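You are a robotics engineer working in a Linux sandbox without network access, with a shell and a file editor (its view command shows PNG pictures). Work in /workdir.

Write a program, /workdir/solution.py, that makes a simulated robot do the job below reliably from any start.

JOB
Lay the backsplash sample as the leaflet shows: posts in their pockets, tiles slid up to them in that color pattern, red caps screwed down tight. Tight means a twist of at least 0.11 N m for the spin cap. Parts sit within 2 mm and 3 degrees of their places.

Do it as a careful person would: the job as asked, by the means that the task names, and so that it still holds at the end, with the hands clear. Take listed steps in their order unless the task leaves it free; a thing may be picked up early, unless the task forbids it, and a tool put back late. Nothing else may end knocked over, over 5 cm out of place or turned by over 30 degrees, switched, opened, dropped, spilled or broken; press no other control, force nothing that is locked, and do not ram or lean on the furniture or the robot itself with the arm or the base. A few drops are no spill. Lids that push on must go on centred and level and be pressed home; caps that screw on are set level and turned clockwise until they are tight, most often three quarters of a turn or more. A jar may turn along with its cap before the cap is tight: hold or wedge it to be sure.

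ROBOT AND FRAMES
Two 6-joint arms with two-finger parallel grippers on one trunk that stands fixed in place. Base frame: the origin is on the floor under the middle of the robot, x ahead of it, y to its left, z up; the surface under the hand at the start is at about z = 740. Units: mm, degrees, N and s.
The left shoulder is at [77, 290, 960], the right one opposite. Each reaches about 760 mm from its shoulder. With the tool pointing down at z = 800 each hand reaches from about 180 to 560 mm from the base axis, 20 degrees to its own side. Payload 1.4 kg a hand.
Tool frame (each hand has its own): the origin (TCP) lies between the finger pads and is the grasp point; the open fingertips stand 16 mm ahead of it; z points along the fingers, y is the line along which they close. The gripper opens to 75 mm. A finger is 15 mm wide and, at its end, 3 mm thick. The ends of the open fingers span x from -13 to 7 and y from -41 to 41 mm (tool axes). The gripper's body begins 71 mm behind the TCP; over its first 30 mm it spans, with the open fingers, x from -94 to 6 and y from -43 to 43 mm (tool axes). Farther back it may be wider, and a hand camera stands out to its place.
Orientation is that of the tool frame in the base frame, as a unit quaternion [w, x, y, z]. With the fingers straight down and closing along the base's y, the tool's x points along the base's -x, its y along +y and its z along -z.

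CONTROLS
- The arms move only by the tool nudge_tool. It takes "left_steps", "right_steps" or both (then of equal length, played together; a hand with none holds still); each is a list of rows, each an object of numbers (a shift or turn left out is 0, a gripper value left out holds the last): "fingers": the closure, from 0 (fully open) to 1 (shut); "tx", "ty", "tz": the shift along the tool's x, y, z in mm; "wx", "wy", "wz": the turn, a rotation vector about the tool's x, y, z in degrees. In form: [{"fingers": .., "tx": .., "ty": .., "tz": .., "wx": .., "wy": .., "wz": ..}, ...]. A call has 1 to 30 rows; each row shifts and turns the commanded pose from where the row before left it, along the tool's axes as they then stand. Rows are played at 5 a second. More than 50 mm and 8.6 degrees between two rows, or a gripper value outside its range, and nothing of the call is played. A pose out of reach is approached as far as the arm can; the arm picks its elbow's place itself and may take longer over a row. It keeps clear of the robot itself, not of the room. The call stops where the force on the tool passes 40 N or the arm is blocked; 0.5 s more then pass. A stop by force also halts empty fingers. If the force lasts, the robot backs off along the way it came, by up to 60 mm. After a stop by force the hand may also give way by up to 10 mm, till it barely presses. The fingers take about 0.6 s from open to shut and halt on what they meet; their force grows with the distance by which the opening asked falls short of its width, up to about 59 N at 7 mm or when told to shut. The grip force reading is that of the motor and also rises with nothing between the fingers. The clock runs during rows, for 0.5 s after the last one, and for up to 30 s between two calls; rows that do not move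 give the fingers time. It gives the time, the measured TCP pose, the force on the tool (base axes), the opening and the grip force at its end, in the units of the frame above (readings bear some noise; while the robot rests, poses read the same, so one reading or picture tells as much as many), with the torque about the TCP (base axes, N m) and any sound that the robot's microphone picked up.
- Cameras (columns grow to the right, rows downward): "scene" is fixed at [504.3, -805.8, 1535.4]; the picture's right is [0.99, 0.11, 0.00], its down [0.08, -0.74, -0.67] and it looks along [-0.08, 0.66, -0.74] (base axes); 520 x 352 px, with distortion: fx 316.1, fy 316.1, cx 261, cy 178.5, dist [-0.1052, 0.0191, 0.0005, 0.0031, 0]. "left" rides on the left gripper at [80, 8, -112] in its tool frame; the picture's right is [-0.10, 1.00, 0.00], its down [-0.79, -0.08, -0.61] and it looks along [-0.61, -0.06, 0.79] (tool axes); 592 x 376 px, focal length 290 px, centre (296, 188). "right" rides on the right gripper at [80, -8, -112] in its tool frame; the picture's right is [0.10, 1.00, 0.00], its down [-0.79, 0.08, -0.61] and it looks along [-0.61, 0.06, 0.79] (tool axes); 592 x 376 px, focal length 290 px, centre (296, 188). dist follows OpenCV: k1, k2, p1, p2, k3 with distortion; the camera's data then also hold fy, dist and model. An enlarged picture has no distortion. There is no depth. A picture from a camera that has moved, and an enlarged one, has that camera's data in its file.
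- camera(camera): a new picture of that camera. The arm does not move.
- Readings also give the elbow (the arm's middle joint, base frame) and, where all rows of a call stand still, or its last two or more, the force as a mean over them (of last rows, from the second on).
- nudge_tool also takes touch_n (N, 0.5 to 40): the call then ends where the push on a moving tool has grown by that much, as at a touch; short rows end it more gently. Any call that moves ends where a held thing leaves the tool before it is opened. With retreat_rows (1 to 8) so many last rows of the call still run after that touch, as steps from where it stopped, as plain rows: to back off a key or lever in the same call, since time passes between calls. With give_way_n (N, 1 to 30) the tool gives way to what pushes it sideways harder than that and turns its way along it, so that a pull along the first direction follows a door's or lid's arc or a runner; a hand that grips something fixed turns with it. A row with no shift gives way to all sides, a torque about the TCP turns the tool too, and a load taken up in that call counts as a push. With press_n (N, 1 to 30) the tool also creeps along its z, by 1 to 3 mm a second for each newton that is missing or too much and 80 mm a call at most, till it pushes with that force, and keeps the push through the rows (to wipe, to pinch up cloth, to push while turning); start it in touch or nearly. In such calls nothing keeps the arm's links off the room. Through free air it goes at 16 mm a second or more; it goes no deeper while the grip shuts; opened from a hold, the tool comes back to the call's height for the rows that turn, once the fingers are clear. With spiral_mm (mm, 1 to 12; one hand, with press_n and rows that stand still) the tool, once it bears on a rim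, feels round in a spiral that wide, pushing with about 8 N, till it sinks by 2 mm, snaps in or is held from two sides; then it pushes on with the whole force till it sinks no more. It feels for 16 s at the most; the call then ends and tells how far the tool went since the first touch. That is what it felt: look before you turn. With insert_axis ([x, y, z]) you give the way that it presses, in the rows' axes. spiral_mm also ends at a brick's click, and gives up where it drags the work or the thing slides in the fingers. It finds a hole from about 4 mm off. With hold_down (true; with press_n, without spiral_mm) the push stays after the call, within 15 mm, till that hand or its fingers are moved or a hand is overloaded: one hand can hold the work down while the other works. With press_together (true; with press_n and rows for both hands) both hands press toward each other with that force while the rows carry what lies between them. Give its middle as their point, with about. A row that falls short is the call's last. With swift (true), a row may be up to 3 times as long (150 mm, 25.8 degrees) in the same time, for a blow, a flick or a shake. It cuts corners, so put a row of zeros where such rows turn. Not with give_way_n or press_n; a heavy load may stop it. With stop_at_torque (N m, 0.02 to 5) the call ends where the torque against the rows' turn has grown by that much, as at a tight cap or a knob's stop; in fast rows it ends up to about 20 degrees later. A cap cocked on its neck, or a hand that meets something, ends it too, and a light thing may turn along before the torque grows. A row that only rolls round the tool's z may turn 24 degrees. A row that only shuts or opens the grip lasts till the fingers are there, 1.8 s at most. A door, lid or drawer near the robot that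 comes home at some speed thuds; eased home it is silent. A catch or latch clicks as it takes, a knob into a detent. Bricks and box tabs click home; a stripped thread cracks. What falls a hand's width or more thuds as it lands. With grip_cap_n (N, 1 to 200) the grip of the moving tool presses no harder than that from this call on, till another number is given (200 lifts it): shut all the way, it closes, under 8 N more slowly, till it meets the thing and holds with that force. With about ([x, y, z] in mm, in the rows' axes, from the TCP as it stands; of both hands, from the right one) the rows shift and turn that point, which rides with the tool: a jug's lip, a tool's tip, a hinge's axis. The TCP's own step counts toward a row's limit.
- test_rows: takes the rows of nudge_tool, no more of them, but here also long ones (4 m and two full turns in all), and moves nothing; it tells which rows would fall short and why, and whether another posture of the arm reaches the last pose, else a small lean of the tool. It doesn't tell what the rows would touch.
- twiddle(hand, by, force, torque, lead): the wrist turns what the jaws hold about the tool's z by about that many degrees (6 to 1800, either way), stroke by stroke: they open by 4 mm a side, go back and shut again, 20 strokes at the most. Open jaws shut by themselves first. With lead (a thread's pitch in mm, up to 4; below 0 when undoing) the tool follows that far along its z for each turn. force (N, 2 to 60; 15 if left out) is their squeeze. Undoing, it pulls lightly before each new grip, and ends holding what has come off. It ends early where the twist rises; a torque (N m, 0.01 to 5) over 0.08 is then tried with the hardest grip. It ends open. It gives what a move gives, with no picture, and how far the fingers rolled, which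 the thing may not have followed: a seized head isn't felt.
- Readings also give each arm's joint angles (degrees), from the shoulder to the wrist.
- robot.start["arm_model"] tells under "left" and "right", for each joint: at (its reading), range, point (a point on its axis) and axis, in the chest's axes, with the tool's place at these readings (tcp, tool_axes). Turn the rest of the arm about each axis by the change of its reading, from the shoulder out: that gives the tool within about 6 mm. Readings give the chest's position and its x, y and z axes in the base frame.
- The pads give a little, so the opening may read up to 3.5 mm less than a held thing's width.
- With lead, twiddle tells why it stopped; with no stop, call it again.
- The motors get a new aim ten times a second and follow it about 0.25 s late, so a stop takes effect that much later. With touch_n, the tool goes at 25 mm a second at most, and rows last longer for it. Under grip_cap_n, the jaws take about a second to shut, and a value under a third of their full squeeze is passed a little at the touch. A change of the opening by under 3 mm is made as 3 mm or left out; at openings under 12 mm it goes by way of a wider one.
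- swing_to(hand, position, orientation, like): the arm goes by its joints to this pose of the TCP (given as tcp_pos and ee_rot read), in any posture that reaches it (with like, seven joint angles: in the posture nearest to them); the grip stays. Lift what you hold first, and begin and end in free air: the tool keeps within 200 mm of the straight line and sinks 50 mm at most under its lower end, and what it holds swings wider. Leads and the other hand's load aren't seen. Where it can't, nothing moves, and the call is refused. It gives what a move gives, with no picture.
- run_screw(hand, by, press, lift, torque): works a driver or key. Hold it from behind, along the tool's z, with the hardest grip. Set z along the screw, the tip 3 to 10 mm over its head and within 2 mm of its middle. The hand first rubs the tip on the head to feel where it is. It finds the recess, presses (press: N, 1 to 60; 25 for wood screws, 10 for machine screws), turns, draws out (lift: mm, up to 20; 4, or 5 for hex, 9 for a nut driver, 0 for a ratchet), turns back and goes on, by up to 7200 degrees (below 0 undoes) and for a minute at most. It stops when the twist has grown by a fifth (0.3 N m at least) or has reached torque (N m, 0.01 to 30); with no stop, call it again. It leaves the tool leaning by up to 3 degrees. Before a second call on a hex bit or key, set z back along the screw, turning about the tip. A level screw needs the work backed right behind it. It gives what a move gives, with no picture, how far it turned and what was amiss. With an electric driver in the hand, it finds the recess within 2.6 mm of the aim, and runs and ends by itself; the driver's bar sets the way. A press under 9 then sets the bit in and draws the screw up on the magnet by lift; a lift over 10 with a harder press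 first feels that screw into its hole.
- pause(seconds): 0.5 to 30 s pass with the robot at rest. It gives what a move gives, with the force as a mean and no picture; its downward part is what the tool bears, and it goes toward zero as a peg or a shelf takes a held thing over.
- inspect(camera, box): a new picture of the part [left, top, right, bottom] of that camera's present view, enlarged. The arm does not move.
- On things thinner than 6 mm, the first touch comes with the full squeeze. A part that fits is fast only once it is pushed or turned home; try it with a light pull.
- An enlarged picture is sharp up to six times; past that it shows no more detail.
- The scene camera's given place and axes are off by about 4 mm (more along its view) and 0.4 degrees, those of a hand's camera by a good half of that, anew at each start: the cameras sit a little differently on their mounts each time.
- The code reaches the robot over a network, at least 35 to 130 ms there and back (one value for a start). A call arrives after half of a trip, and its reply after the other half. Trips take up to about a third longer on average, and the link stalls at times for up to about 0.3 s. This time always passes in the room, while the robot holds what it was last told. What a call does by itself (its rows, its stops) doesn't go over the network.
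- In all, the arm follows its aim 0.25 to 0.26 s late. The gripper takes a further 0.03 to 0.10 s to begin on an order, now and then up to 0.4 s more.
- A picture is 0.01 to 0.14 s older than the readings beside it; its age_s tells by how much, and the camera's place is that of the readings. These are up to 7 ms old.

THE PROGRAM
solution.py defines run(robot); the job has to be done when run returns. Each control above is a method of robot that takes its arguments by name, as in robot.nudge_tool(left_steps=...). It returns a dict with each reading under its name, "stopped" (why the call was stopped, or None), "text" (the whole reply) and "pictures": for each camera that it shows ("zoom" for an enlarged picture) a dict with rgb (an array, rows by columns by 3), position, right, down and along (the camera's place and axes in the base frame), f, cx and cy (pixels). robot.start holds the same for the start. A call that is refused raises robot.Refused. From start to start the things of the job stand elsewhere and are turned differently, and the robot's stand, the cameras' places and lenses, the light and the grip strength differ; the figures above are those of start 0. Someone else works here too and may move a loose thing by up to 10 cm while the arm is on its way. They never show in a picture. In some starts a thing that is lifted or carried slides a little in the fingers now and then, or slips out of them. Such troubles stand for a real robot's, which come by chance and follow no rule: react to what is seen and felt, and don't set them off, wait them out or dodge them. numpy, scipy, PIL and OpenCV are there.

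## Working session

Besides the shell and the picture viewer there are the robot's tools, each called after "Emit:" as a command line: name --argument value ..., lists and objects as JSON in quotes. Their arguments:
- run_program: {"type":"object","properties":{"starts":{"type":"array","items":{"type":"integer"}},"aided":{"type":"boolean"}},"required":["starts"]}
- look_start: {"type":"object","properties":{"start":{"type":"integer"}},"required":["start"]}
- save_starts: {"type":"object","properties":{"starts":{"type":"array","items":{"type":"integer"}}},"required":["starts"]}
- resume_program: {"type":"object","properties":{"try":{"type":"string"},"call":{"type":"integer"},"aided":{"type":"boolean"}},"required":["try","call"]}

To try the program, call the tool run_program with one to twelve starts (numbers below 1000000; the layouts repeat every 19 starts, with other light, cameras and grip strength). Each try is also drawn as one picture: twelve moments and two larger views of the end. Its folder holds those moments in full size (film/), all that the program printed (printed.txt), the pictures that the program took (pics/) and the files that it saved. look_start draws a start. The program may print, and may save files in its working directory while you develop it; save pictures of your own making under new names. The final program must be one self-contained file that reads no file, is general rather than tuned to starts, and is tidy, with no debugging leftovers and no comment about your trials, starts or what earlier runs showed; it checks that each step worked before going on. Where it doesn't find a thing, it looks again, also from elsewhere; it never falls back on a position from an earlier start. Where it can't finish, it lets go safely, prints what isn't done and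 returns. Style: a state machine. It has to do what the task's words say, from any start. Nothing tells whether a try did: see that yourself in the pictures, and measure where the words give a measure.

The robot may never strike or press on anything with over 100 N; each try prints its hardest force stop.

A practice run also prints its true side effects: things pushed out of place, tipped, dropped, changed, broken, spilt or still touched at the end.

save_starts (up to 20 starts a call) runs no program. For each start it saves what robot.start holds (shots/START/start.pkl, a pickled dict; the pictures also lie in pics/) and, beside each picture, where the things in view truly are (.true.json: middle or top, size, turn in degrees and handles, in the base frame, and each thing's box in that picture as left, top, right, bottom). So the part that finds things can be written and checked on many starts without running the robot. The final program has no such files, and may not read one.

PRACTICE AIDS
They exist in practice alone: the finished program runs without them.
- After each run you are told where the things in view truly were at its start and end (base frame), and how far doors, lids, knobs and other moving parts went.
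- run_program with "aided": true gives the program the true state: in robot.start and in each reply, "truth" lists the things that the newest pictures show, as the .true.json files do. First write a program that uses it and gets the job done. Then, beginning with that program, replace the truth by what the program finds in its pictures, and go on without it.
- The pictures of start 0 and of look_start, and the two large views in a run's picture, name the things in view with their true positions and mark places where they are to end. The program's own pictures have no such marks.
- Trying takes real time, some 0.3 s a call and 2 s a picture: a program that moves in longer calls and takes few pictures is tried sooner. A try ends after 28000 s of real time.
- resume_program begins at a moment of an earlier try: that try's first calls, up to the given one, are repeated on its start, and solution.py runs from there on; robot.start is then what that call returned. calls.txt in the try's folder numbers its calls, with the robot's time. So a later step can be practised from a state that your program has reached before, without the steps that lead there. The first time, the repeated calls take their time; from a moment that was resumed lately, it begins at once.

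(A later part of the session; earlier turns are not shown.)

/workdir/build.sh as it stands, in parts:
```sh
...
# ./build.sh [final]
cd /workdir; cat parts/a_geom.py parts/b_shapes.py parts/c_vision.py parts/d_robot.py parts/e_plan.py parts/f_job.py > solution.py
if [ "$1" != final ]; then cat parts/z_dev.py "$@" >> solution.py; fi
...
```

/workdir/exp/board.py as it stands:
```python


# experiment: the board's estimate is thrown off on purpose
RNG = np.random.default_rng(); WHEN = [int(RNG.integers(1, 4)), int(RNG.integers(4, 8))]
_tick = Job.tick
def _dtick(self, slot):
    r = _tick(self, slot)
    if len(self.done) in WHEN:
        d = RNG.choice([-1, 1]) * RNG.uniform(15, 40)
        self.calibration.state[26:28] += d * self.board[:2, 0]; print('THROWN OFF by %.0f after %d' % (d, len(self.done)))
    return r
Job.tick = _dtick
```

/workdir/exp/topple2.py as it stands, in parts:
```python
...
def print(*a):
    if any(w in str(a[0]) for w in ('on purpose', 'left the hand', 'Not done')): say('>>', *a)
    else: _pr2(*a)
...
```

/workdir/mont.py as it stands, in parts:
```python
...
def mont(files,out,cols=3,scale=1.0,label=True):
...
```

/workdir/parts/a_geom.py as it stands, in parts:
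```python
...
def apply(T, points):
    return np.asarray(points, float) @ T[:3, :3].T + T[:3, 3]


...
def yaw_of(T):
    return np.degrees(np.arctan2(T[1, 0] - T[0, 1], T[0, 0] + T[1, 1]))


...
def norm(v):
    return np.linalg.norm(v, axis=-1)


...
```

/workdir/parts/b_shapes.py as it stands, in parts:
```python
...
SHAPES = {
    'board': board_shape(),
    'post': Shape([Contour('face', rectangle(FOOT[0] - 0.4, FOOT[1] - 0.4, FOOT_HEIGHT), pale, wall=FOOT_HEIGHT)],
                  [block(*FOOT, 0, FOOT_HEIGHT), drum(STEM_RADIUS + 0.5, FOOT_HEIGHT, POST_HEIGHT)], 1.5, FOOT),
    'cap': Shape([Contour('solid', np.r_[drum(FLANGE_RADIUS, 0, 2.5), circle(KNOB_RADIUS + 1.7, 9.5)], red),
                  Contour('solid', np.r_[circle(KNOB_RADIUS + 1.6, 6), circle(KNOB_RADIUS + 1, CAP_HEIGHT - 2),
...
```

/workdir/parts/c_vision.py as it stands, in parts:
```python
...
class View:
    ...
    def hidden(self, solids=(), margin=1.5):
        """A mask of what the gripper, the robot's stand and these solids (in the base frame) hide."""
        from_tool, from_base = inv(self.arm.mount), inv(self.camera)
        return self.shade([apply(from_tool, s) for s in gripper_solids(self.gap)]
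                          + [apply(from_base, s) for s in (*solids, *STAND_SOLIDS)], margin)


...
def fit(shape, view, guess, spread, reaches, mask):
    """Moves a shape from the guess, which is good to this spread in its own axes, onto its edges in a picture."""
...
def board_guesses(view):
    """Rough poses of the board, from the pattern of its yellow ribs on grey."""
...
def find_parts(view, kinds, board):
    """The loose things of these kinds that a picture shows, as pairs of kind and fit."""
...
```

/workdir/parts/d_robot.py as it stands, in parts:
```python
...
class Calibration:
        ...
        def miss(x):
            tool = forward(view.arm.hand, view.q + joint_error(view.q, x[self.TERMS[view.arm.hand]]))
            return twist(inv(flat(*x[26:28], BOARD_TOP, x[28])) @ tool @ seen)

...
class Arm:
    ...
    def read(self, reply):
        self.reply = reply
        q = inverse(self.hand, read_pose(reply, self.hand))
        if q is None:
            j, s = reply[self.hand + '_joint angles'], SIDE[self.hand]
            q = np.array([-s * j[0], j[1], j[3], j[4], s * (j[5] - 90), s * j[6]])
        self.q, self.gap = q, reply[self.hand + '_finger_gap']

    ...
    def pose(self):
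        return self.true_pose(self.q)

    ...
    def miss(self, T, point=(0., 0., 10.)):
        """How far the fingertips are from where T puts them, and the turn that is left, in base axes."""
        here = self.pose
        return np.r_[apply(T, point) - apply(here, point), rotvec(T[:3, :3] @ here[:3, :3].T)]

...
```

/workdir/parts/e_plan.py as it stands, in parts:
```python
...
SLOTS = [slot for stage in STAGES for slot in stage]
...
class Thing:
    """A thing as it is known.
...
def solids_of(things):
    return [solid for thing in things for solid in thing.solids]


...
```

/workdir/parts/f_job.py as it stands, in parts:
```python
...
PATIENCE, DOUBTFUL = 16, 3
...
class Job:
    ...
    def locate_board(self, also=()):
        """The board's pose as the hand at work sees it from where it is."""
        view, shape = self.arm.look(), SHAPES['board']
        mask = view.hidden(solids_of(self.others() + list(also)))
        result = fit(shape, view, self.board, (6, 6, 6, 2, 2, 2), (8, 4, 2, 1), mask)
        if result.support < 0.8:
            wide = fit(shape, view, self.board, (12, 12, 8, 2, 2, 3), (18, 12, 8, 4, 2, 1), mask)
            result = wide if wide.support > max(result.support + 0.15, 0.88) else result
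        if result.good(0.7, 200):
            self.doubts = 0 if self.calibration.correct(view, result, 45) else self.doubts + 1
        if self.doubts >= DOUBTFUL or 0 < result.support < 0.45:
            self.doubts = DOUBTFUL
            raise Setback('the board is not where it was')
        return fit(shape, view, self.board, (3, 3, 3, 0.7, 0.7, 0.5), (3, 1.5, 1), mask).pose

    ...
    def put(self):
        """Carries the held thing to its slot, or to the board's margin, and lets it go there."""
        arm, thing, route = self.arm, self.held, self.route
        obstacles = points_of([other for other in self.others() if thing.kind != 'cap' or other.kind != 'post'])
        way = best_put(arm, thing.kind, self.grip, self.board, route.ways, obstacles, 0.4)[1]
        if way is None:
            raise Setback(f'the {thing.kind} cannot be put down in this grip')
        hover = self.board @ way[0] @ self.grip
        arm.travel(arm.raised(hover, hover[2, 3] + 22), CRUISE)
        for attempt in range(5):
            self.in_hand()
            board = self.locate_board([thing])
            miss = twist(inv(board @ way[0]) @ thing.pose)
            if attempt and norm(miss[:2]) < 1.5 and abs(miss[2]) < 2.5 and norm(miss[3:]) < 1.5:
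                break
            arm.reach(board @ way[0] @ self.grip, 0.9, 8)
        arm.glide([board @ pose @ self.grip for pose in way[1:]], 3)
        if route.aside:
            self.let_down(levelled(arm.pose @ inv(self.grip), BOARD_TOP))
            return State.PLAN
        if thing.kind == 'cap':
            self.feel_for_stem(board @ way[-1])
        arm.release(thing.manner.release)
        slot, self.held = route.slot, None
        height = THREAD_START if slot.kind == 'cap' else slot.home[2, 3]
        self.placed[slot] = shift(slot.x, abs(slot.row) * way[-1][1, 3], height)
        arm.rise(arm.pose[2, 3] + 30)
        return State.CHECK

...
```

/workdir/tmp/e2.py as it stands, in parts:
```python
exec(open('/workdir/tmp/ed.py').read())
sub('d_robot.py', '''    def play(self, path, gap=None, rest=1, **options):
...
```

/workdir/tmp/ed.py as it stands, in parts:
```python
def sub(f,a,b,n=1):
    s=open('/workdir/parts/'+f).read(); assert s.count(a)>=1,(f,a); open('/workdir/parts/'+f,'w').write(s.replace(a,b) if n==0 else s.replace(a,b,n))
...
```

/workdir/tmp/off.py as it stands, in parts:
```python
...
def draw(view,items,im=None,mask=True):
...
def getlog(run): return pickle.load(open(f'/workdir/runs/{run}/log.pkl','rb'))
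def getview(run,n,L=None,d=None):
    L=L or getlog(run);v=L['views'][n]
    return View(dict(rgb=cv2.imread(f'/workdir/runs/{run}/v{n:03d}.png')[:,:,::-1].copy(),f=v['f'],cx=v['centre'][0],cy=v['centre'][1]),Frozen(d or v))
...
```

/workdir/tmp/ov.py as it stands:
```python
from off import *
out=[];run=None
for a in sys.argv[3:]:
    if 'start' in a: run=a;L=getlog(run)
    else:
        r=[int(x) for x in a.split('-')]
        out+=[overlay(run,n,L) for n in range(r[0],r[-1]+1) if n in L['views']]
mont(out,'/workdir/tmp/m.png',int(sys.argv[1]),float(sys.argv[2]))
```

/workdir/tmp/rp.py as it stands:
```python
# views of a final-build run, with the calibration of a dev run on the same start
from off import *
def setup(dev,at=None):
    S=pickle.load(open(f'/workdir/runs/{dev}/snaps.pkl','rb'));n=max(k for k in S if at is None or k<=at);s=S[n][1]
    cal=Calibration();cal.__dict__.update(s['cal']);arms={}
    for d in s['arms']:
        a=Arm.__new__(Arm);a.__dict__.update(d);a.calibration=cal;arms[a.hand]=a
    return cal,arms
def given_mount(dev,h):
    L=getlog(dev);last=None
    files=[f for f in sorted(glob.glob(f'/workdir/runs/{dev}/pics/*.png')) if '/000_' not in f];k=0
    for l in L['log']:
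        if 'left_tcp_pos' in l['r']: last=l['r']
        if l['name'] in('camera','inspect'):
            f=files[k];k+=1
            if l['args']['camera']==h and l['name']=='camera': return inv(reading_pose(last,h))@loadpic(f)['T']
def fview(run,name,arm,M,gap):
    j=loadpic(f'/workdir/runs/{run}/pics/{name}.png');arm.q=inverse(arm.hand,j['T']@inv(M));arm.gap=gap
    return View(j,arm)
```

Emit:
run_program --starts '[198,4,10,14]' --aided true

```text
start 198: the program ran to its end; ended at 1082 s after 740 calls; force stops 0; side effects: none; picture: runs/040_start198/film.png
truly, at the start (base frame, mm): tile backer board middle [470.0, -111.0, 749.0], turned 103.0 degrees; green long tile middle [647.0, -446.0, 758.0], turned -88.0 degrees; white long tile middle [606.0, 233.0, 758.0], turned -87.0 degrees; green long tile middle [526.0, 228.0, 758.0], turned -87.0 degrees; white half tile middle [567.0, -449.0, 758.0], turned -88.0 degrees; blue half tile middle [487.0, -453.0, 758.0], turned -88.0 degrees; leveling post middle [436.0, 213.0, 764.0], turned 175.0 degrees; leveling post middle [377.0, -524.0, 762.0], turned 24.0 degrees; spin cap middle [346.0, 198.0, 760.0], turned -176.0 degrees; spin cap middle [371.0, -377.0, 759.0], turned -110.0 degrees; right tile board middle [532.0, -451.0, 747.0], turned -88.0 degrees; left tile board middle [491.0, 226.0, 747.0], turned -87.0 degrees; cold handle middle [594.0, 700.0, 787.0], turned -90.0 degrees
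truly, at the end (base frame, mm): tile backer board middle [470.0, -111.0, 749.0], turned 103.0 degrees; green long tile middle [496.0, -105.0, 758.0], turned 103.0 degrees; white long tile middle [428.0, -42.0, 758.0], turned -77.0 degrees; green long tile middle [461.0, -191.0, 758.0], turned -78.0 degrees; white half tile middle [522.0, -217.0, 758.0], turned 102.0 degrees; blue half tile middle [471.0, 7.0, 758.0], turned -77.0 degrees; leveling post middle [454.0, -36.0, 768.0], turned -79.0 degrees; leveling post middle [487.0, -186.0, 768.0], turned 100.0 degrees; spin cap middle [454.0, -36.0, 776.0], turned 178.0 degrees; spin cap middle [487.0, -186.0, 776.0], turned 53.0 degrees; right tile board middle [533.0, -451.0, 747.0], turned -88.0 degrees; left tile board middle [491.0, 226.0, 747.0], turned -87.0 degrees; cold handle middle [594.0, 700.0, 787.0], turned -90.0 degrees
[51] THROWN OFF by 30 after 1
[86] The right post does not sit as it should.
[111] The right post does not sit as it should.
[363] THROWN OFF by -29 after 6
[414] The front middle green long tile does not sit as it should.
[445] The front middle green long tile does not sit as it should.
[739] The sample is laid and both caps are tight.
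front middle g -0.0 -0.3 z4.0 y0.0; rear right whi 0.3 -1.0 z4.0 y0.0; rear left gree 0.5 0.4 z4.0 y-1.0; front left whi -0.4 -0.4 z4.0 y-1.0; front right bl 0.2 -1.1 z4.0 y0.0; right post 0.3 -1.3 z14.0 y-2.0; left post -0.5 0.3 z14.0 y-3.0; right cap 0.3 -1.3 z22.0 ; left cap -0.5 0.3 z22.0 
standoffs -0.1 -0.4 0.2 0.9 -0.1

start 4: the program ran to its end; ended at 1350 s after 929 calls; force stops 0; side effects: none; picture: runs/040_start4/film.png
truly, at the start (base frame, mm): tile backer board middle [534.0, -80.0, 749.0], turned -80.0 degrees; green long tile middle [610.0, -395.0, 758.0], turned -90.0 degrees; white long tile middle [610.0, 242.0, 758.0], turned -99.0 degrees; green long tile middle [531.0, 255.0, 758.0], turned -99.0 degrees; white half tile middle [530.0, -395.0, 758.0], turned -90.0 degrees; blue half tile middle [450.0, -395.0, 758.0], turned -90.0 degrees; leveling post middle [402.0, 180.0, 762.0], turned 149.0 degrees; leveling post middle [501.0, -491.0, 762.0], turned 49.0 degrees; spin cap middle [334.0, 198.0, 759.0], turned -14.0 degrees; spin cap middle [333.0, -479.0, 758.0], turned 137.0 degrees; left tile board middle [496.0, 261.0, 747.0], turned -99.0 degrees; right tile board middle [495.0, -395.0, 747.0], turned -90.0 degrees
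truly, at the end (base frame, mm): tile backer board middle [534.0, -80.0, 749.0], turned -80.0 degrees; green long tile middle [507.0, -85.0, 758.0], turned 100.0 degrees; white long tile middle [574.0, -151.0, 758.0], turned -80.0 degrees; green long tile middle [547.0, -1.0, 758.0], turned 100.0 degrees; white half tile middle [489.0, 29.0, 758.0], turned 100.0 degrees; blue half tile middle [527.0, -198.0, 758.0], turned 101.0 degrees; spin cap middle [521.0, -5.0, 776.0], turned -97.0 degrees; spin cap middle [547.0, -155.0, 776.0], turned 129.0 degrees; right tile board middle [495.0, -395.0, 747.0], turned -90.0 degrees; left tile board middle [496.0, 261.0, 747.0], turned -99.0 degrees
[97] THROWN OFF by -33 after 2
[162] Setback in PUT: the board is not where it was.
[191] Setback in PUT: the left hand stays 8 mm from its aim.
[383] THROWN OFF by 32 after 6
[429] The front middle green long tile does not sit as it should.
[455] The front middle green long tile does not sit as it should.
[635] The front right blue half tile stands 1.2 mm off.
[695] The front middle green long tile stands 1.4 mm off.
[928] The sample is laid and both caps are tight.
front middle g 0.2 -1.1 z4.0 y0.0; rear right whi 0.5 0.7 z4.0 y0.0; rear left gree 0.9 0.1 z4.0 y0.0; front left whi -0.6 1.0 z4.0 y0.0; front right bl 0.4 -1.0 z4.0 y1.0; left post 0.3 0.2 z14.0 y-2.0; right post -0.3 -0.2 z14.0 y-2.0; left cap 0.3 0.2 z22.0 ; right cap -0.3 -0.2 z22.0 
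standoffs 0.5 -0.2 1.2 0.1 1.4 1.0 0.7 0.7 1.0 0.5 -0.2

start 10: the program ran to its end; ended at 950 s after 772 calls; force stops 0; side effects: none; picture: runs/040_start10/film.png
truly, at the start (base frame, mm): tile backer board middle [545.0, -120.0, 749.0], turned 91.0 degrees; green long tile middle [600.0, -473.0, 758.0], turned -98.0 degrees; white long tile middle [653.0, 188.0, 758.0], turned -92.0 degrees; green long tile middle [573.0, 191.0, 758.0], turned -92.0 degrees; white half tile middle [521.0, -462.0, 758.0], turned -98.0 degrees; blue half tile middle [441.0, -452.0, 758.0], turned -98.0 degrees; leveling post middle [442.0, 277.0, 764.0], turned 15.0 degrees; leveling post middle [354.0, -421.0, 764.0], turned 127.0 degrees; spin cap middle [506.0, 271.0, 760.0], turned 156.0 degrees; spin cap middle [457.0, -537.0, 760.0], turned -176.0 degrees; right tile board middle [486.0, -458.0, 747.0], turned -98.0 degrees; left tile board middle [538.0, 193.0, 747.0], turned -92.0 degrees
truly, at the end (base frame, mm): tile backer board middle [545.0, -120.0, 749.0], turned 91.0 degrees; green long tile middle [600.0, -473.0, 758.0], turned -98.0 degrees; white long tile middle [496.0, -48.0, 765.0], turned -90.0 degrees; green long tile middle [520.0, -176.0, 760.0], turned -90.0 degrees; white half tile middle [521.0, -462.0, 758.0], turned -98.0 degrees; blue half tile middle [441.0, -452.0, 758.0], turned -98.0 degrees; leveling post middle [544.0, -44.0, 768.0], turned -90.0 degrees; leveling post middle [547.0, -196.0, 768.0], turned -89.0 degrees; spin cap middle [505.0, 271.0, 760.0], turned 156.0 degrees; spin cap middle [457.0, -537.0, 760.0], turned -176.0 degrees; right tile board middle [486.0, -458.0, 747.0], turned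 -98.0 degrees; left tile board middle [538.0, 193.0, 747.0], turned -92.0 degrees
[106] The right post does not sit as it should.
[134] THROWN OFF by 31 after 2
[295] The rear right white long tile does not sit as it should.
[339] The rear right white long tile does not sit as it should.
[396] The rear right white long tile does not sit as it should.
[444] The rear right white long tile does not sit as it should.
[505] The rear right white long tile does not sit as it should.
[578] The rear right white long tile does not sit as it should.
[665] The rear right white long tile does not sit as it should.
[713] The rear right white long tile does not sit as it should.
[769] The rear right white long tile does not sit as it should.
[771] Not done: rear right white long tile, front left white half tile, front middle green long tile, front right blue half tile, left cap, right cap.
rear left gree -277.5 -75.2 z4.0 y-9.0; rear right whi -3.6 21.3 z11.0 y-1.0; rear left gree 20.8 -0.4 z6.0 y-1.0; front left whi -226.9 56.4 z4.0 y-9.0; front right bl -444.7 136.2 z4.0 y-9.0; right post -0.4 -0.3 z14.0 y-1.0; left post 0.4 -0.7 z14.0 y0.0; right cap 315.2 33.2 z6.0 ; left cap -339.0 95.3 z6.0 
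standoffs

start 14: the program ran to its end; ended at 956 s after 657 calls; force stops 0; side effects: none; picture: runs/040_start14/film.png
truly, at the start (base frame, mm): tile backer board middle [374.0, -35.0, 749.0], turned 93.0 degrees; green long tile middle [507.0, -342.0, 758.0], turned -85.0 degrees; white long tile middle [517.0, 295.0, 758.0], turned -120.0 degrees; green long tile middle [447.0, 335.0, 758.0], turned -120.0 degrees; white half tile middle [427.0, -349.0, 758.0], turned -85.0 degrees; blue half tile middle [347.0, -355.0, 758.0], turned -85.0 degrees; leveling post middle [367.0, 338.0, 764.0], turned -16.0 degrees; leveling post middle [232.0, -427.0, 761.0], turned -168.0 degrees; spin cap middle [314.0, 380.0, 760.0], turned -173.0 degrees; spin cap middle [360.0, -436.0, 760.0], turned -36.0 degrees; right tile board middle [392.0, -352.0, 747.0], turned -85.0 degrees; left tile board middle [417.0, 352.0, 747.0], turned -120.0 degrees
truly, at the end (base frame, mm): tile backer board middle [374.0, -35.0, 749.0], turned 93.0 degrees; green long tile middle [401.0, -33.0, 758.0], turned 93.0 degrees; white long tile middle [343.0, 40.0, 758.0], turned 94.0 degrees; green long tile middle [352.0, -113.0, 758.0], turned 93.0 degrees; white half tile middle [407.0, -148.0, 758.0], turned 93.0 degrees; blue half tile middle [394.0, 81.0, 758.0], turned 94.0 degrees; leveling post middle [370.0, 42.0, 768.0], turned -88.0 degrees; leveling post middle [379.0, -111.0, 768.0], turned 91.0 degrees; spin cap middle [370.0, 42.0, 776.0], turned 147.0 degrees; spin cap middle [379.0, -111.0, 776.0], turned 128.0 degrees; right tile board middle [392.0, -352.0, 747.0], turned -85.0 degrees; left tile board middle [417.0, 352.0, 747.0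], turned -120.0 degrees; cold handle middle [494.0, 800.0, 787.0], turned -90.0 degrees
[138] THROWN OFF by -35 after 3
[164] The rear right white long tile does not sit as it should.
[189] The rear right white long tile does not sit as it should.
[232] THROWN OFF by -29 after 4
[261] The front right blue half tile does not sit as it should.
[290] The front right blue half tile does not sit as it should.
[656] The sample is laid and both caps are tight.
front middle g 0.6 -0.7 z4.0 y0.0; rear right whi 0.1 0.6 z4.0 y1.0; rear left gree -0.3 -0.3 z4.0 y0.0; front left whi 0.0 -0.6 z4.0 y0.0; front right bl 0.2 0.4 z4.0 y1.0; right post 0.7 -0.0 z14.0 y-1.0; left post 0.2 -1.0 z14.0 y-2.0; right cap 0.7 -0.0 z22.0 ; left cap 0.2 -1.0 z22.0 
standoffs -0.0 -0.4 -0.2 0.2 0.1
```

```bash
cd /workdir && awk '/THROWN/{f=1} f' runs/040_start10/log.txt | head -75 | cut -c1-210
```

```text
[134 174s] >> THROWN OFF by 31 after 2
[134 174s] SURVEY right
[137 179s] board [535.8 -86.4] 91.60 [('blue ha', 439, -448, 746, 426), ('white l', 642, 188, 757, 384), ('green l', 590, -466, 750, 369), ('green l', 566, 196, 753, 354), ('cap', 454, -536, 746, 291), ('cap', 
[137 179s] route rear left green long tile from [566.  196.4 753.2] cost 7.71 left grip [-10.5   0.   18.5] pitch -10 ASIDE
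[137 179s] APPROACH right
[142 191s] GRASP left
[149 198s]  track green l [-0.1 -2.6  1.5  0.1 -0.6  0. ] s1.00 l342 s1.00 l342 s1.00 l342
[154 205s] PUT left
[157 210s]  track green l [-4.7  1.3 -4.   0.4  0.8  0.5] s0.86 l288 s0.86 l288 s0.94 l276
[158 210s]  board [ 0.  -0.5  0.9  0.3  0.  -0.3] s0.63 l200
[163 214s]  track green l [-0.   0.   0.1  0.2  0.  -0. ] s1.00 l291 s1.00 l291 s1.00 l291
[164 214s]  board [-0.  -1.3  2.1  0.   0.2 -0.2] s0.63 l188
[171 221s]  track green l [0.  0.  0.  0.1 0.  0. ] s1.00 l291 s1.00 l291 s1.00 l291
[172 221s]  board [-0.  -1.4  1.9  0.1  0.2 -0.3] s0.62 l184
[175 223s]  track green l [ 0.  -0.   0.   0.1 -0.  -0. ] s0.98 l285 s0.98 l285 s0.98 l285
[176 223s]  board [ 0.  -2.2  2.1 -0.   0.3 -0.2] s0.62 l184
[180 229s] route rear left green long tile from [446.1 -18.8 754. ] cost 0.51 right grip [-28.8   0.   17.7] pitch 0 
[180 229s] APPROACH left
[185 244s] GRASP right
[187 246s]  track green l [ 2.   0.8 -0.1  0.9  0.   0.3] s0.99 l387 s0.99 l387 s0.99 l387
[190 250s] PUT right
[193 254s]  track green l [-0.8 -0.2  0.6 -0.1 -0.2 -0.4] s0.99 l315 s0.99 l315 s0.99 l315
[194 254s]  board [-0.2 -0.8 -0.1 -0.1 -0.2  0. ] s0.54 l208
[199 258s]  track green l [-0.1 -0.   0.2 -0.   0.1  0. ] s0.99 l309 s0.99 l309 s0.99 l309
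[200 258s]  board [-0.8 -1.4  0.8 -0.1 -0.1 -0.1] s0.55 l196
[204 262s]  track green l [ 0. -0. -0. -0.  0. -0.] s0.99 l309 s0.99 l309 s0.99 l309
[205 262s]  board [-0.7 -0.6  0.5  0.  -0.2 -0.1] s0.55 l208
[208 264s]  track green l [-0.  0. -0. -0. -0.  0.] s0.99 l309 s0.99 l309 s0.99 l309
[209 264s]  board [-0.7 -1.5  1.1 -0.2 -0.2 -0.1] s0.57 l204
[213 268s]  track green l [-0. -0.  0.  0.  0.  0.] s0.99 l309 s0.99 l309 s0.99 l309
[214 268s]  board [-0.9 -0.7  1.1 -0.1 -0.2 -0. ] s0.56 l200
[218 276s] CHECK right
[221 281s]  board [ 1.5 -0.6  0.4 -0.1 -0.3  0. ] s0.61 l444
[222 281s]  track green l [ 0.6 -2.5  2.1 -1.1 -1.9 -0.2] s0.65 l225 s0.65 l225 s0.65 l225 s0.70 l243 s0.70 l243 s1.00 l348 s1.00 l348 s1.00 l348 s1.00 l348 s0.66 l228 s0.66 l228 s0.66 l228
[222 281s]  MEASURE rear left green long tile [ 0.6 19.5  2.1 -1.1 -1.9 -0.2]
[222 281s] SLIDE right
[222 281s]  shove right 0.00 tilt 0.00
[225 287s]  board [ 0.  -1.1  0.1 -0.2 -0.3  0.2] s0.63 l244
[231 295s] CHECK right
[234 298s]  board [ 0.8 -0.4 -0.5  0.   0.  -0.1] s0.65 l196
[235 298s]  track green l [-0.9 -1.   2.1 -0.5 -1.9 -1.1] s0.96 l324 s0.96 l324 s0.96 l324 s0.25 l90 s0.26 l93 s0.96 l324 s0.18 l63 s0.18 l63 s0.96 l324 s0.14 l51 s0.14 l51 s0.14 l51
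[235 298s]  MEASURE rear left green long tile [-0.9 -1.   2.1 -0.5 -1.9 -1.1]
[235 298s] >> The rear left green long tile is in place.
[235 298s] route rear right white long tile from [645.2 189.  751.9] cost 7.39 draw 90
[235 298s] APPROACH right
[240 311s] DRAW_NEARER left
[240 311s]  shove left 0.00 tilt 32.00
[243 318s]  track white l [ 0.2 -1.9 -1.7  0.1 -0.3 -0.4] s0.99 l237 s0.99 l237 s0.99 l237
[251 330s] route rear right white long tile from [552.5 192.7 751. ] cost 2.02 left grip [-28.1   0.   18.8] pitch -18 
[251 330s] APPROACH left
[254 335s] GRASP left
[256 337s]  track white l [ 0.  -0.5 -0.6  0.1 -0.5 -0.1] s1.00 l384 s0.99 l381 s0.99 l381
[260 342s] PUT left
[263 347s]  track white l [-2.2  1.   1.9  0.1 -0.5 -0.5] s0.77 l243 s0.77 l243 s0.78 l246
[264 347s]  board [-0.9 -0.2 -1.  -0.1  0.1 -0.6] s0.55 l224
[267 350s]  track white l [ 0.1  0.1  0.2  0.2 -0.4  0.1] s0.78 l243 s0.78 l243 s0.78 l243
[268 350s]  board [-2.4  0.6  0.1 -0.2  0.2 -0.7] s0.52 l180
[273 354s]  track white l [ 0.   0.1 -0.1 -0.1  0.   0.1] s0.80 l252 s0.80 l252 s0.80 l252
[274 354s]  board [ 5.1  0.   0.3 -0.2  0.3 -0.7] s0.50 l196
[277 356s]  track white l [-0.   0.   0.1  0.3 -0.1  0. ] s0.75 l237 s0.75 l237 s0.76 l240
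[278 356s]  board [ 0.  -1.8  0.7 -0.3  0.2 -0.5] s0.60 l208
[285 363s]  track white l [-0.   0.  -0.  -0.1  0.1  0. ] s0.80 l252 s0.80 l252 s0.80 l252
[286 363s]  board [-0.8 -0.9  0.1 -0.3  0.2 -0.5] s0.61 l232
[291 372s] CHECK left
[294 377s]  board [ 1.6 -0.2  1.   0.2  0.4  0. ] s0.60 l392
[295 377s]  track white l [-14.2  -1.8   0.9  -0.5  -1.8  -0.2] s0.70 l240 s0.96 l330 s0.96 l330 s0.57 l198 s0.87 l303 s0.87 l303 s0.45 l156 s0.45 l156 s0.71 l240 s0.54 l189 s0.43 l147 s0.46 l156
[295 377s]  MEASURE rear right white long tile [-14.2  20.2   0.9  -0.5  -1.8  -0.2]
[295 377s] >> The rear right white long tile does not sit as it should.
[295 377s] route rear right white long tile from [487.5 -25.5 754.9] cost 1.18 right grip [-28.5   0.   18.5] pitch -10 
[295 377s] APPROACH left
[300 390s] GRASP right
[302 393s]  track white l [ 1.7  1.  -0.2  0.4  0.2 -0. ] s0.99 l381 s0.99 l381 s0.99 l381
[306 399s] PUT right
[309 402s]  track white l [-0.6 -0.7  1.1  0.1 -0.4  0.2] s0.94 l294 s0.94 l294 s0.94 l294
[310 402s]  board [ 2.  -0.9  0.5 -0.  -0.2  0. ] s0.61 l184
```

```bash
cd /workdir && python3 - <<'E'
import glob,re,collections,numpy as np
S=[];runs=[]
for f in sorted(glob.glob('runs/03[012469]*/log.txt')):
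    t=open(f).read();v=[(int(n),float(a),int(b)) for n,a,b in re.findall(r'\[(\d+) \d+s\]  board \[.*?\] s([\d.]+) l(\d+)',t)]
    S+=v;c=0;m=0
    for n,s,l in v:
        c=c+1 if s<0.72 else 0;m=max(m,c)
    if m: runs.append((f[5:-8],m,[(n,s,l) for n,s,l in v if s<0.72][:8]))
S=np.array(S);print(len(S),np.percentile(S[:,1],[0.1,1,5,50]),np.percentile(S[:,2],[0.1,1,5,50]))
for r in runs: print(r)
E
grep -h " board \[" runs/040_start{198,4,14}/log.txt | sed 's/.*\] s/s/' | awk '{s=substr($1,2)+0; if (s<0.8) printf "%s/%s ", $1,$2}'
```

```text
2934 [0.70933 0.81    0.91    1.     ] [ 55.732 120.    148.    264.   ]
('030_start129', 1, [(164, 0.71, 224)])
('031_start143', 1, [(720, 0.7, 208)])
('031_start148', 2, [(189, 0.71, 236), (194, 0.67, 228)])
('031_start152', 1, [(147, 0.63, 220)])
s0.51/l408 s0.49/l348 s0.46/l320 s0.51/l356 s0.56/l368 s0.49/l324 s0.70/l152 s0.76/l180 s0.78/l172 s0.73/l160 s0.79/l168 s0.43/l220 s0.42/l180 s0.56/l176 s0.58/l176 s0.59/l176 s0.60/l184 s0.63/l388 s0.60/l188 s0.60/l188 s0.65/l388 s0.69/l140 s0.66/l124 s0.78/l184 s0.74/l160 
```

```bash
cd /workdir && python3 - <<'E'
exec(open('/workdir/tmp/ed.py').read())
sub('f_job.py',"""        if self.doubts >= DOUBTFUL or 0 < result.support < 0.45:
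            self.doubts = DOUBTFUL
            raise""","""        elif 0 < result.support < 0.7:
            self.doubts += 1 if result.support > 0.45 else DOUBTFUL
        if self.doubts >= DOUBTFUL:
            raise""")
sub('f_job.py',"if attempt and norm(miss[:2]) < 1.5 and","if attempt and not self.doubts and norm(miss[:2]) < 1.5 and")
E
./build.sh exp/board.py; awk 'length>124{print FILENAME": "FNR}' parts/[a-f]*.py
```

```text
(no output)
```

Emit:
run_program --starts '[10,29,15]' --aided true

```text
start 10: the program ran to its end; ended at 1334 s after 929 calls; force stops 0; side effects: none; picture: runs/041_start10/film.png
truly, at the start (base frame, mm): tile backer board middle [545.0, -120.0, 749.0], turned 91.0 degrees; green long tile middle [600.0, -473.0, 758.0], turned -98.0 degrees; white long tile middle [653.0, 188.0, 758.0], turned -92.0 degrees; green long tile middle [573.0, 191.0, 758.0], turned -92.0 degrees; white half tile middle [521.0, -462.0, 758.0], turned -98.0 degrees; blue half tile middle [441.0, -452.0, 758.0], turned -98.0 degrees; leveling post middle [442.0, 277.0, 764.0], turned 15.0 degrees; leveling post middle [354.0, -421.0, 764.0], turned 127.0 degrees; spin cap middle [506.0, 271.0, 760.0], turned 156.0 degrees; spin cap middle [457.0, -537.0, 760.0], turned -176.0 degrees; right tile board middle [486.0, -458.0, 747.0], turned -98.0 degrees; left tile board middle [538.0, 193.0, 747.0], turned -92.0 degrees
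truly, at the end (base frame, mm): tile backer board middle [546.0, -119.0, 749.0], turned 91.0 degrees; green long tile middle [573.0, -119.0, 758.0], turned 92.0 degrees; white long tile middle [518.0, -44.0, 758.0], turned -89.0 degrees; green long tile middle [521.0, -196.0, 758.0], turned 91.0 degrees; white half tile middle [575.0, -233.0, 758.0], turned -90.0 degrees; blue half tile middle [569.0, -5.0, 758.0], turned 91.0 degrees; leveling post middle [544.0, -42.0, 768.0], turned -89.0 degrees; leveling post middle [548.0, -195.0, 768.0], turned -89.0 degrees; spin cap middle [506.0, 271.0, 760.0], turned 156.0 degrees; spin cap middle [580.0, -135.0, 776.0], turned -159.0 degrees; right tile board middle [486.0, -458.0, 747.0], turned -98.0 degrees; left tile board middle [538.0, 193.0, 747.0], turned -92.0 degrees; cold handle middle [594.0, 700.0, 787.0], turned -90.0 degrees
[89] THROWN OFF by 29 after 2
[140] Setback in PUT: the board is not where it was.
[431] THROWN OFF by 33 after 7
[498] Setback in SCREW: the right hand stays 45 mm from its aim.
[624] Setback in SCREW: the cap is not down tight.
[630] The left cap does not sit as it should.
[797] Setback in SCREW: the cap is not down tight.
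[830] Setback in SCREW: the right hand stays 47 mm from its aim.
[864] Setback in SCREW: the fingers closed to 0.5 mm on the cap.
[874] The left cap does not sit as it should.
[926] Not found: cap
[928] Not done: left cap, right cap.
front middle g -0.5 -0.6 z4.0 y1.0; rear right whi -0.9 0.3 z4.0 y0.0; rear left gree -0.2 -0.1 z4.0 y0.0; front left whi 0.1 -0.6 z4.0 y-1.0; front right bl -1.0 1.4 z4.0 y0.0; right post 0.6 0.7 z14.0 y0.0; left post 0.4 -0.7 z14.0 y0.0; right cap 314.2 33.2 z6.0 ; left cap 59.8 -33.7 z22.0 
standoffs

start 29: the program ran to its end; ended at 1117 s after 778 calls; force stops 0; side effects: none; picture: runs/041_start29/film.png
truly, at the start (base frame, mm): tile backer board middle [545.0, -120.0, 749.0], turned 91.0 degrees; green long tile middle [600.0, -473.0, 758.0], turned -98.0 degrees; white long tile middle [653.0, 188.0, 758.0], turned -92.0 degrees; green long tile middle [573.0, 191.0, 758.0], turned -92.0 degrees; white half tile middle [521.0, -462.0, 758.0], turned -98.0 degrees; blue half tile middle [441.0, -452.0, 758.0], turned -98.0 degrees; leveling post middle [442.0, 277.0, 764.0], turned 15.0 degrees; leveling post middle [354.0, -421.0, 764.0], turned 127.0 degrees; spin cap middle [506.0, 271.0, 760.0], turned 156.0 degrees; spin cap middle [457.0, -537.0, 760.0], turned -176.0 degrees; right tile board middle [486.0, -458.0, 747.0], turned -98.0 degrees
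truly, at the end (base frame, mm): tile backer board middle [545.0, -121.0, 749.0], turned 91.0 degrees; green long tile middle [572.0, -120.0, 758.0], turned 91.0 degrees; white long tile middle [517.0, -44.0, 758.0], turned -89.0 degrees; green long tile middle [520.0, -197.0, 758.0], turned -89.0 degrees; white half tile middle [574.0, -235.0, 758.0], turned -89.0 degrees; blue half tile middle [570.0, -6.0, 758.0], turned 92.0 degrees; leveling post middle [544.0, -44.0, 768.0], turned -89.0 degrees; spin cap middle [544.0, -44.0, 776.0], turned 67.0 degrees; spin cap middle [547.0, -197.0, 776.0], turned -11.0 degrees; right tile board middle [486.0, -458.0, 747.0], turned -98.0 degrees; left tile board middle [538.0, 193.0, 747.0], turned -92.0 degrees
[171] THROWN OFF by -39 after 3
[209] Setback in PUT: the board is not where it was.
[307] THROWN OFF by -19 after 5
[340] Setback in PUT: the board is not where it was.
[777] The sample is laid and both caps are tight.
front middle g 0.5 -0.6 z4.0 y0.0; rear right whi 1.1 0.3 z4.0 y0.0; rear left gree 0.8 -0.1 z4.0 y0.0; front left whi 0.1 -0.6 z4.0 y0.0; front right bl -0.1 -0.6 z4.0 y1.0; right post 0.6 -0.3 z14.0 y0.0; right cap 0.6 -0.3 z22.0 ; left cap 0.4 -0.7 z22.0 
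standoffs 0.5 -0.2 -0.1 0.3 0.1

start 15: the program ran to its end; ended at 1063 s after 705 calls; force stops 0; side effects: none; picture: runs/041_start15/film.png
truly, at the start (base frame, mm): tile backer board middle [448.0, -131.0, 749.0], turned 8.0 degrees; green long tile middle [572.0, -535.0, 758.0], turned -90.0 degrees; white long tile middle [565.0, 195.0, 758.0], turned -73.0 degrees; green long tile middle [488.0, 172.0, 758.0], turned -73.0 degrees; white half tile middle [492.0, -535.0, 758.0], turned -90.0 degrees; blue half tile middle [412.0, -534.0, 758.0], turned -90.0 degrees; leveling post middle [362.0, 220.0, 764.0], turned 153.0 degrees; leveling post middle [353.0, -432.0, 761.0], turned -2.0 degrees; spin cap middle [443.0, 63.0, 759.0], turned -158.0 degrees; spin cap middle [344.0, -594.0, 760.0], turned -34.0 degrees; right tile board middle [457.0, -535.0, 747.0], turned -90.0 degrees; cold handle middle [544.0, 650.0, 787.0], turned -90.0 degrees; left tile board middle [455.0, 161.0, 747.0], turned -73.0 degrees
truly, at the end (base frame, mm): tile backer board middle [448.0, -131.0, 749.0], turned 8.0 degrees; green long tile middle [452.0, -157.0, 758.0], turned 8.0 degrees; white long tile middle [521.0, -94.0, 758.0], turned 8.0 degrees; green long tile middle [369.0, -114.0, 758.0], turned 8.0 degrees; white half tile middle [338.0, -172.0, 758.0], turned 8.0 degrees; blue half tile middle [566.0, -142.0, 758.0], turned 8.0 degrees; leveling post middle [524.0, -121.0, 768.0], turned 6.0 degrees; spin cap middle [372.0, -141.0, 776.0], turned 85.0 degrees; spin cap middle [524.0, -121.0, 776.0], turned 0.0 degrees; right tile board middle [457.0, -535.0, 747.0], turned -90.0 degrees; cold handle middle [544.0, 650.0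, 787.0], turned -90.0 degrees; left tile board middle [455.0, 161.0, 747.0], turned -73.0 degrees; knurled bonnet nut middle [550.0, 733.0, 766.0], turned -90.0 degrees
[48] THROWN OFF by 28 after 1
[73] Setback in PUT: the board is not where it was.
[202] Setback in PUT: the left arm was stopped: stopped in row 5 (left hand): the held thing left the tool; the commanded pose is now the measured one.
[203] The white long tile has left the hand.
[217] Setback in PUT: the left arm was stopped: stopped in row 6 (left hand): the held thing left the tool; the commanded pose is now the measured one.
[218] The white long tile has left the hand.
[366] Setback in PUT: the right arm was stopped: stopped in row 17 (right hand): the held thing left the tool; the commanded pose is now the measured one.
[367] The green long tile has left the hand.
[413] THROWN OFF by 30 after 7
[446] Setback in PUT: the board is not where it was.
[704] The sample is laid and both caps are tight.
front middle g 0.3 0.1 z4.0 y0.0; rear right whi 1.0 0.1 z4.0 y0.0; rear left gree 0.5 1.4 z4.0 y0.0; front right bl 0.7 -0.9 z4.0 y0.0; right post 0.3 -0.7 z14.0 y-2.0; left cap -0.3 0.7 z22.0 ; right cap 0.3 -0.7 z22.0 
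standoffs -0.3 0.1 1.0 0.0 0.2
```

```bash
cd /workdir && awk '/THROWN OFF by 33/{f=1} f' runs/041_start10/log.txt | head -64 | cut -c1-190; cd tmp; python3 ov.py 4 0.68 041_start10 462-505
```

```text
[431 611s] >> THROWN OFF by 33 after 7
[431 611s] route left cap from [ 450.7 -535.4  749.8] cost 0.91 right grip [-1.5  0.  29. ] pitch 0 
[431 611s] APPROACH right
[435 621s] GRASP right
[437 623s]  track cap [ 0.1  0.1 -1.   0.1 -3.  -0.5] s0.97 l158 s0.97 l158 s0.96 l156
[442 630s] PUT right
[445 635s]  track cap [-0.2  2.3 -0.8  0.3 -2.7 -0.5] s0.95 l122 s0.96 l122 s0.96 l123
[446 635s]  board [-4.5 -1.1 -0.7 -0.1  0.1  0.2] s0.89 l200
[449 638s]  track cap [-0.   0.   0.1  0.  -0.1 -0.5] s0.91 l116 s0.91 l116 s0.91 l116
[450 638s]  board [ 0.  -0.5 -0.7 -0.   0.1  0.1] s0.82 l168
[454 641s]  track cap [-0.  -0.   0.1  0.  -0.  -0.3] s0.92 l116 s0.93 l118 s0.93 l117
[455 641s]  board [-4.7 -0.3  0.3 -0.   0.1  0.3] s0.94 l196
[461 646s]  track cap [ 0.   0.  -0.1 -0.1 -0.   0. ] s0.91 l116 s0.91 l116 s0.91 l116
[462 646s]  board [-5.9 -1.5 -0.1 -0.1  0.1  0. ] s0.87 l188
[466 653s] CHECK right
[469 656s]  board [-2.  -0.3 -0.4  0.1  0.2  0.3] s0.77 l176
[470 656s]  track cap [-1.6  1.1 -6.2 -0.7  2.6 -0.5] s0.94 l147 s0.96 l152 s0.95 l150
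[470 656s]  MEASURE left cap [-1.6  1.1  2.8 -0.7  2.6 -0.5]
[470 656s] SCREW right
[470 656s]  strokes right tilt 10.00 110 -70
[474 665s]  board [ 1.   0.1 -0.5  0.2 -0.1  0.1] s0.80 l268
[475 665s]  track cap [-3.7 -0.8 -1.3  1.2 -4.  -0.7] s0.88 l150 s0.90 l153 s0.89 l152
[498 704s] >> Setback in SCREW: the right hand stays 45 mm from its aim.
[498 704s] RECOVER right
[502 710s] CHECK right
[505 712s]  board [ 0.5 -1.4 -0.9  1.   0.5 -0.1] s0.82 l244
[506 712s]  track cap [ 1.7  1.3 -0.5  1.2 -5.3 -0.4] s1.00 l152 s1.00 l152 s1.00 l152
[506 712s]  MEASURE left cap [ 0.   2.4  2.2  0.5 -2.8 -0.9]
[506 712s] SCREW right
[506 712s]  strokes right tilt 10.00 110 -70
[509 716s]  board [-0.4 -0.3 -0.  -0.  -0.2 -0.1] s0.73 l272
[510 716s]  track cap [-0.6 -1.8 -0.4  0.3  0.9 -0.6] s0.90 l153 s0.90 l153 s0.90 l153
[623 891s]  board [ 1.8  0.5  0.3 -0.2  0.1  0.2] s0.65 l140
[624 891s]  track cap [ 6.6  0.6  1.2 -1.6  1.4  0.1] s0.96 l160 s0.95 l159 s0.94 l158 s0.09 l16 s0.12 l21 s0.95 l159 s0.10 l16 s0.12 l21 s0.09 l16
[624 891s]  MEASURE left cap [ 6.6  0.6  1.2 -1.6  1.4  0.1]
[624 891s] >> Setback in SCREW: the cap is not down tight.
[624 891s] RECOVER right
[626 894s] CHECK right
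[629 896s]  board [ 1.2  0.5  0.  -0.2 -0.1  0.2] s0.62 l140
[630 896s]  track cap [ 7.   0.6  1.5 -1.3  1.3 -0.1] s0.97 l162 s0.96 l160 s0.96 l159
[630 896s]  MEASURE left cap [ 7.   0.6  1.5 -1.3  1.3 -0.1]
[630 896s] >> The left cap does not sit as it should.
[630 896s] route left cap from [ 540.4 -152.4  763.5] cost 1.27 right grip [-2.5  0.  29.6] pitch -10 
[630 896s] APPROACH right
[633 901s] GRASP right
[635 904s]  track cap [-1.8  0.8  1.6  0.5 -2.1  0.2] s0.91 l153 s0.90 l152 s0.88 l150
[641 912s] PUT right
[644 915s]  track cap [ 0.3 -0.2 -0.8  0.7 -2.  -0.7] s0.94 l123 s0.95 l126 s0.94 l123
[645 915s]  board [-2.5 -2.  -0.6 -0.   0.2 -0.4] s0.79 l180
[651 921s]  track cap [ 0.   0.  -0.2 -0.   0.2  0. ] s0.93 l123 s0.93 l123 s0.93 l123
[652 921s]  board [-2.6 -1.3 -1.7 -0.2  0.2 -0.6] s0.81 l188
[655 923s]  track cap [-0.2 -0.   0.2 -0.   0.   0.1] s0.93 l123 s0.93 l123 s0.93 l123
[656 923s]  board [-2.5 -1.  -0.  -0.2  0.3 -0.7] s0.67 l184
[660 930s] CHECK right
[663 933s]  board [-1.1 -0.6 -0.7 -0.1  0.2 -0.2] s0.75 l184
[664 933s]  track cap [ 0.8  2.  -5.7 -2.1 -0.6  0.2] s0.89 l148 s0.89 l148 s0.89 l148
[664 933s]  MEASURE left cap [ 0.8  2.   3.3 -2.1 -0.6  0.2]
[664 933s] SCREW right
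[664 933s]  strokes right tilt 10.00 110 -70
[667 939s]  board [ 0.3  0.3 -0.1  0.2 -0.2  0.2] s0.77 l276
[668 939s]  track cap [-1.1 -2.3 -1.6  2.4 -1.1 -0.5] s0.90 l154 s0.90 l154 s0.90 l154
[796 1140s]  board [ 1.7  0.6  0.3 -0.3  0.1  0.1] s0.61 l132
[797 1140s]  track cap [-4.4 -2.9  1.4 -1.4  1.5 -1.1] s0.59 l96 s0.96 l164 s0.96 l164 s0.95 l164 s0.96 l165 s0.96 l164 s0.96 l165 s0.96 l165 s0.96 l165
[797 1140s]  MEASURE left cap [-4.4 -2.9  1.4 -1.4  1.5 -1.1]
```

View /workdir/tmp/m.png

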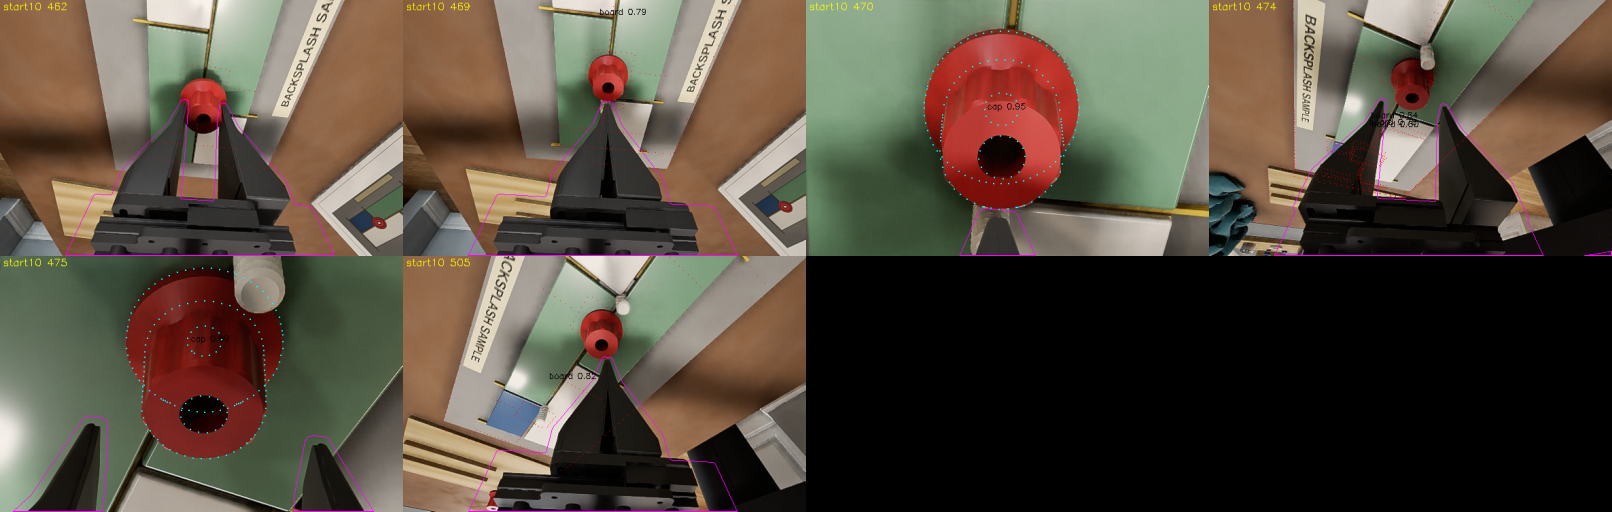

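```bash
cd /workdir && tail -22 runs/041_start10/log.txt | cut -c1-400; cat > tmp/t99.py <<'E'
from rp import *
run='041_start10';cal,arms=setup(run);L=getlog(run)
laid=solids_of(Thing(s.kind,s.home) for s in SLOTS if s.kind!='cap');out=[]
for n in L['views']:
    if n>874:
        v=getview(run,n,L);G=board_guesses(v)
        F=[fit(SHAPES['board'], v, g, (15, 15, 12, 4, 4, 4), (14, 10, 6, 3, 2), v.hidden([apply(g, s) for s in laid])) for g in G]
        C=find_parts(v,{'cap'},cal.board)
        print(n,[(np.int32(f.pose[:3,3]).tolist(),int(yaw_of(f.pose)),round(f.support,2),f.length) for f in F],[(np.int32(f.pose[:3,3]).tolist(),round(f.support,2),f.length) for k,f in C])
        out.append(draw(v,C))
mont(out,'m.png',4,.65)
E
cd tmp; python3 t99.py; grep -h -A6 "CHECK" ../runs/03[469]*/log.txt | grep "MEASURE.*cap" | sed 's/.*\[//; s/\]//' | awk '{print int($3+0.5)}' | sort -n | uniq -c
```

```text
[837 1201s]  board [ 1.6 -1.3 -1.4  1.   0.6 -0.1] s0.83 l248
[838 1201s]  track cap [ 1.1  0.3  1.   1.9 -4.   0.3] s0.98 l144 s0.98 l144 s0.98 l146
[838 1201s]  MEASURE left cap [-0.8 -2.1  2.2  0.1 -2.6 -0.8]
[838 1201s] SCREW right
[838 1201s]  strokes right tilt 10.00 110 -70
[841 1204s]  board [ 1.3 -0.  -0.   0.1 -0.2  0. ] s0.82 l280
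[842 1204s]  track cap [-0.9 -1.5 -0.1  0.2  0.8  0.3] s0.93 l159 s0.93 l159 s0.93 l159
[864 1241s] >> Setback in SCREW: the fingers closed to 0.5 mm on the cap.
[864 1241s] RECOVER right
[866 1244s] CHECK right
[869 1246s]  board [ 0.9 -0.4 -0.4  0.9  0.2  0.1] s0.84 l244
[870 1246s]  track cap None s0.07 l10 s0.07 l10 s0.05 l8
[873 1250s]  board [ 0.3 -0.6 -0.   1.  -0.1  0.2] s0.86 l284
[874 1250s]  track cap None s0.08 l12 s0.07 l10 s0.05 l8
[874 1250s]  MEASURE left cap None
[874 1250s] >> The left cap does not sit as it should.
[874 1250s] SURVEY right
[926 1331s] >> Not found: cap
[926 1331s] board [ 543.7 -112.1] 91.89 [('cap', 493, 273, 740, 1285)] rest []
[926 1331s] FINISH left
[928 1334s] >> Not done: left cap, right cap.
[929 1334s] TRUTH front middle g -0.5 -0.6 z4.0 y1.0; rear right whi -0.9 0.3 z4.0 y0.0; rear left gree -0.2 -0.1 z4.0 y0.0; front left whi 0.1 -0.6 z4.0 y-1.0; front right bl -1.0 1.4 z4.0 y0.0; right post 0.6 0.7 z14.0 y0.0; left post 0.4 -0.7 z14.0 y0.0; right cap 314.2 33.2 z6.0 ; left cap 59.8 -33.7 z22.0 
877 [([544, -111, 756], 91, np.float64(1.0), np.float64(520.0)), ([544, -111, 756], -88, np.float64(0.96), np.float64(524.0))] []
880 [([542, -112, 752], 91, np.float64(1.0), np.float64(356.0)), ([542, -112, 752], -88, np.float64(0.98), np.float64(336.0))] [([584, -121, 753], np.float64(1.0), np.float64(180.0))]
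883 [([541, -108, 755], 92, np.float64(0.95), np.float64(276.0)), ([541, -108, 754], -87, np.float64(0.96), np.float64(280.0))] []
888 [([538, -114, 754], 92, np.float64(0.98), np.float64(240.0)), ([537, -112, 755], -87, np.float64(0.97), np.float64(224.0))] [([502, 282, 735], np.float64(0.96), np.float64(171.0))]
891 [([541, -111, 750], 91, np.float64(1.0), np.float64(492.0)), ([541, -111, 749], -88, np.float64(0.98), np.float64(496.0))] [([499, 282, 735], np.float64(0.95), np.float64(165.0)), ([581, -132, 751], np.float64(0.93), np.float64(171.0))]
896 [([534, -145, 758], 92, np.float64(0.58), np.float64(216.0)), ([547, -144, 742], -84, np.float64(0.52), np.float64(188.0))] []
899 [([536, -116, 749], 92, np.float64(1.0), np.float64(376.0)), ([536, -116, 749], -87, np.float64(0.98), np.float64(356.0))] [([577, -122, 751], np.float64(1.0), np.float64(180.0))]
902 [([538, -116, 750], 92, np.float64(1.0), np.float64(116.0)), ([538, -116, 750], -87, np.float64(1.0), np.float64(116.0))] []
907 [([539, -114, 751], 91, np.float64(1.0), np.float64(132.0)), ([539, -114, 751], -88, np.float64(1.0), np.float64(136.0))] [([500, 274, 738], np.float64(0.92), np.float64(150.0))]
910 [([531, 39, 756], 91, np.float64(0.52), np.float64(132.0)), ([533, 39, 754], -88, np.float64(0.53), np.float64(128.0))] [([583, -137, 752], np.float64(0.97), np.float64(174.0))]
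915 [([484, -126, 753], 92, np.float64(0.48), np.float64(148.0)), ([484, -126, 754], -87, np.float64(0.55), np.float64(164.0))] [([562, -135, 757], np.float64(0.93), np.float64(171.0))]
920 [([533, -112, 747], -89, np.float64(0.99), np.float64(296.0)), ([533, -112, 747], 90, np.float64(1.0), np.float64(284.0))] [([497, 274, 736], np.float64(0.81), np.float64(124.5))]
923 [] [([501, 276, 735], np.float64(0.91), np.float64(150.0))]
926 [([531, 192, 747], 86, np.float64(0.28), np.float64(84.0)), ([527, 193, 747], -92, np.float64(0.28), np.float64(80.0))] []
      1 0
      6 1
      1 2
      5 9
     33 10
     10 11
```

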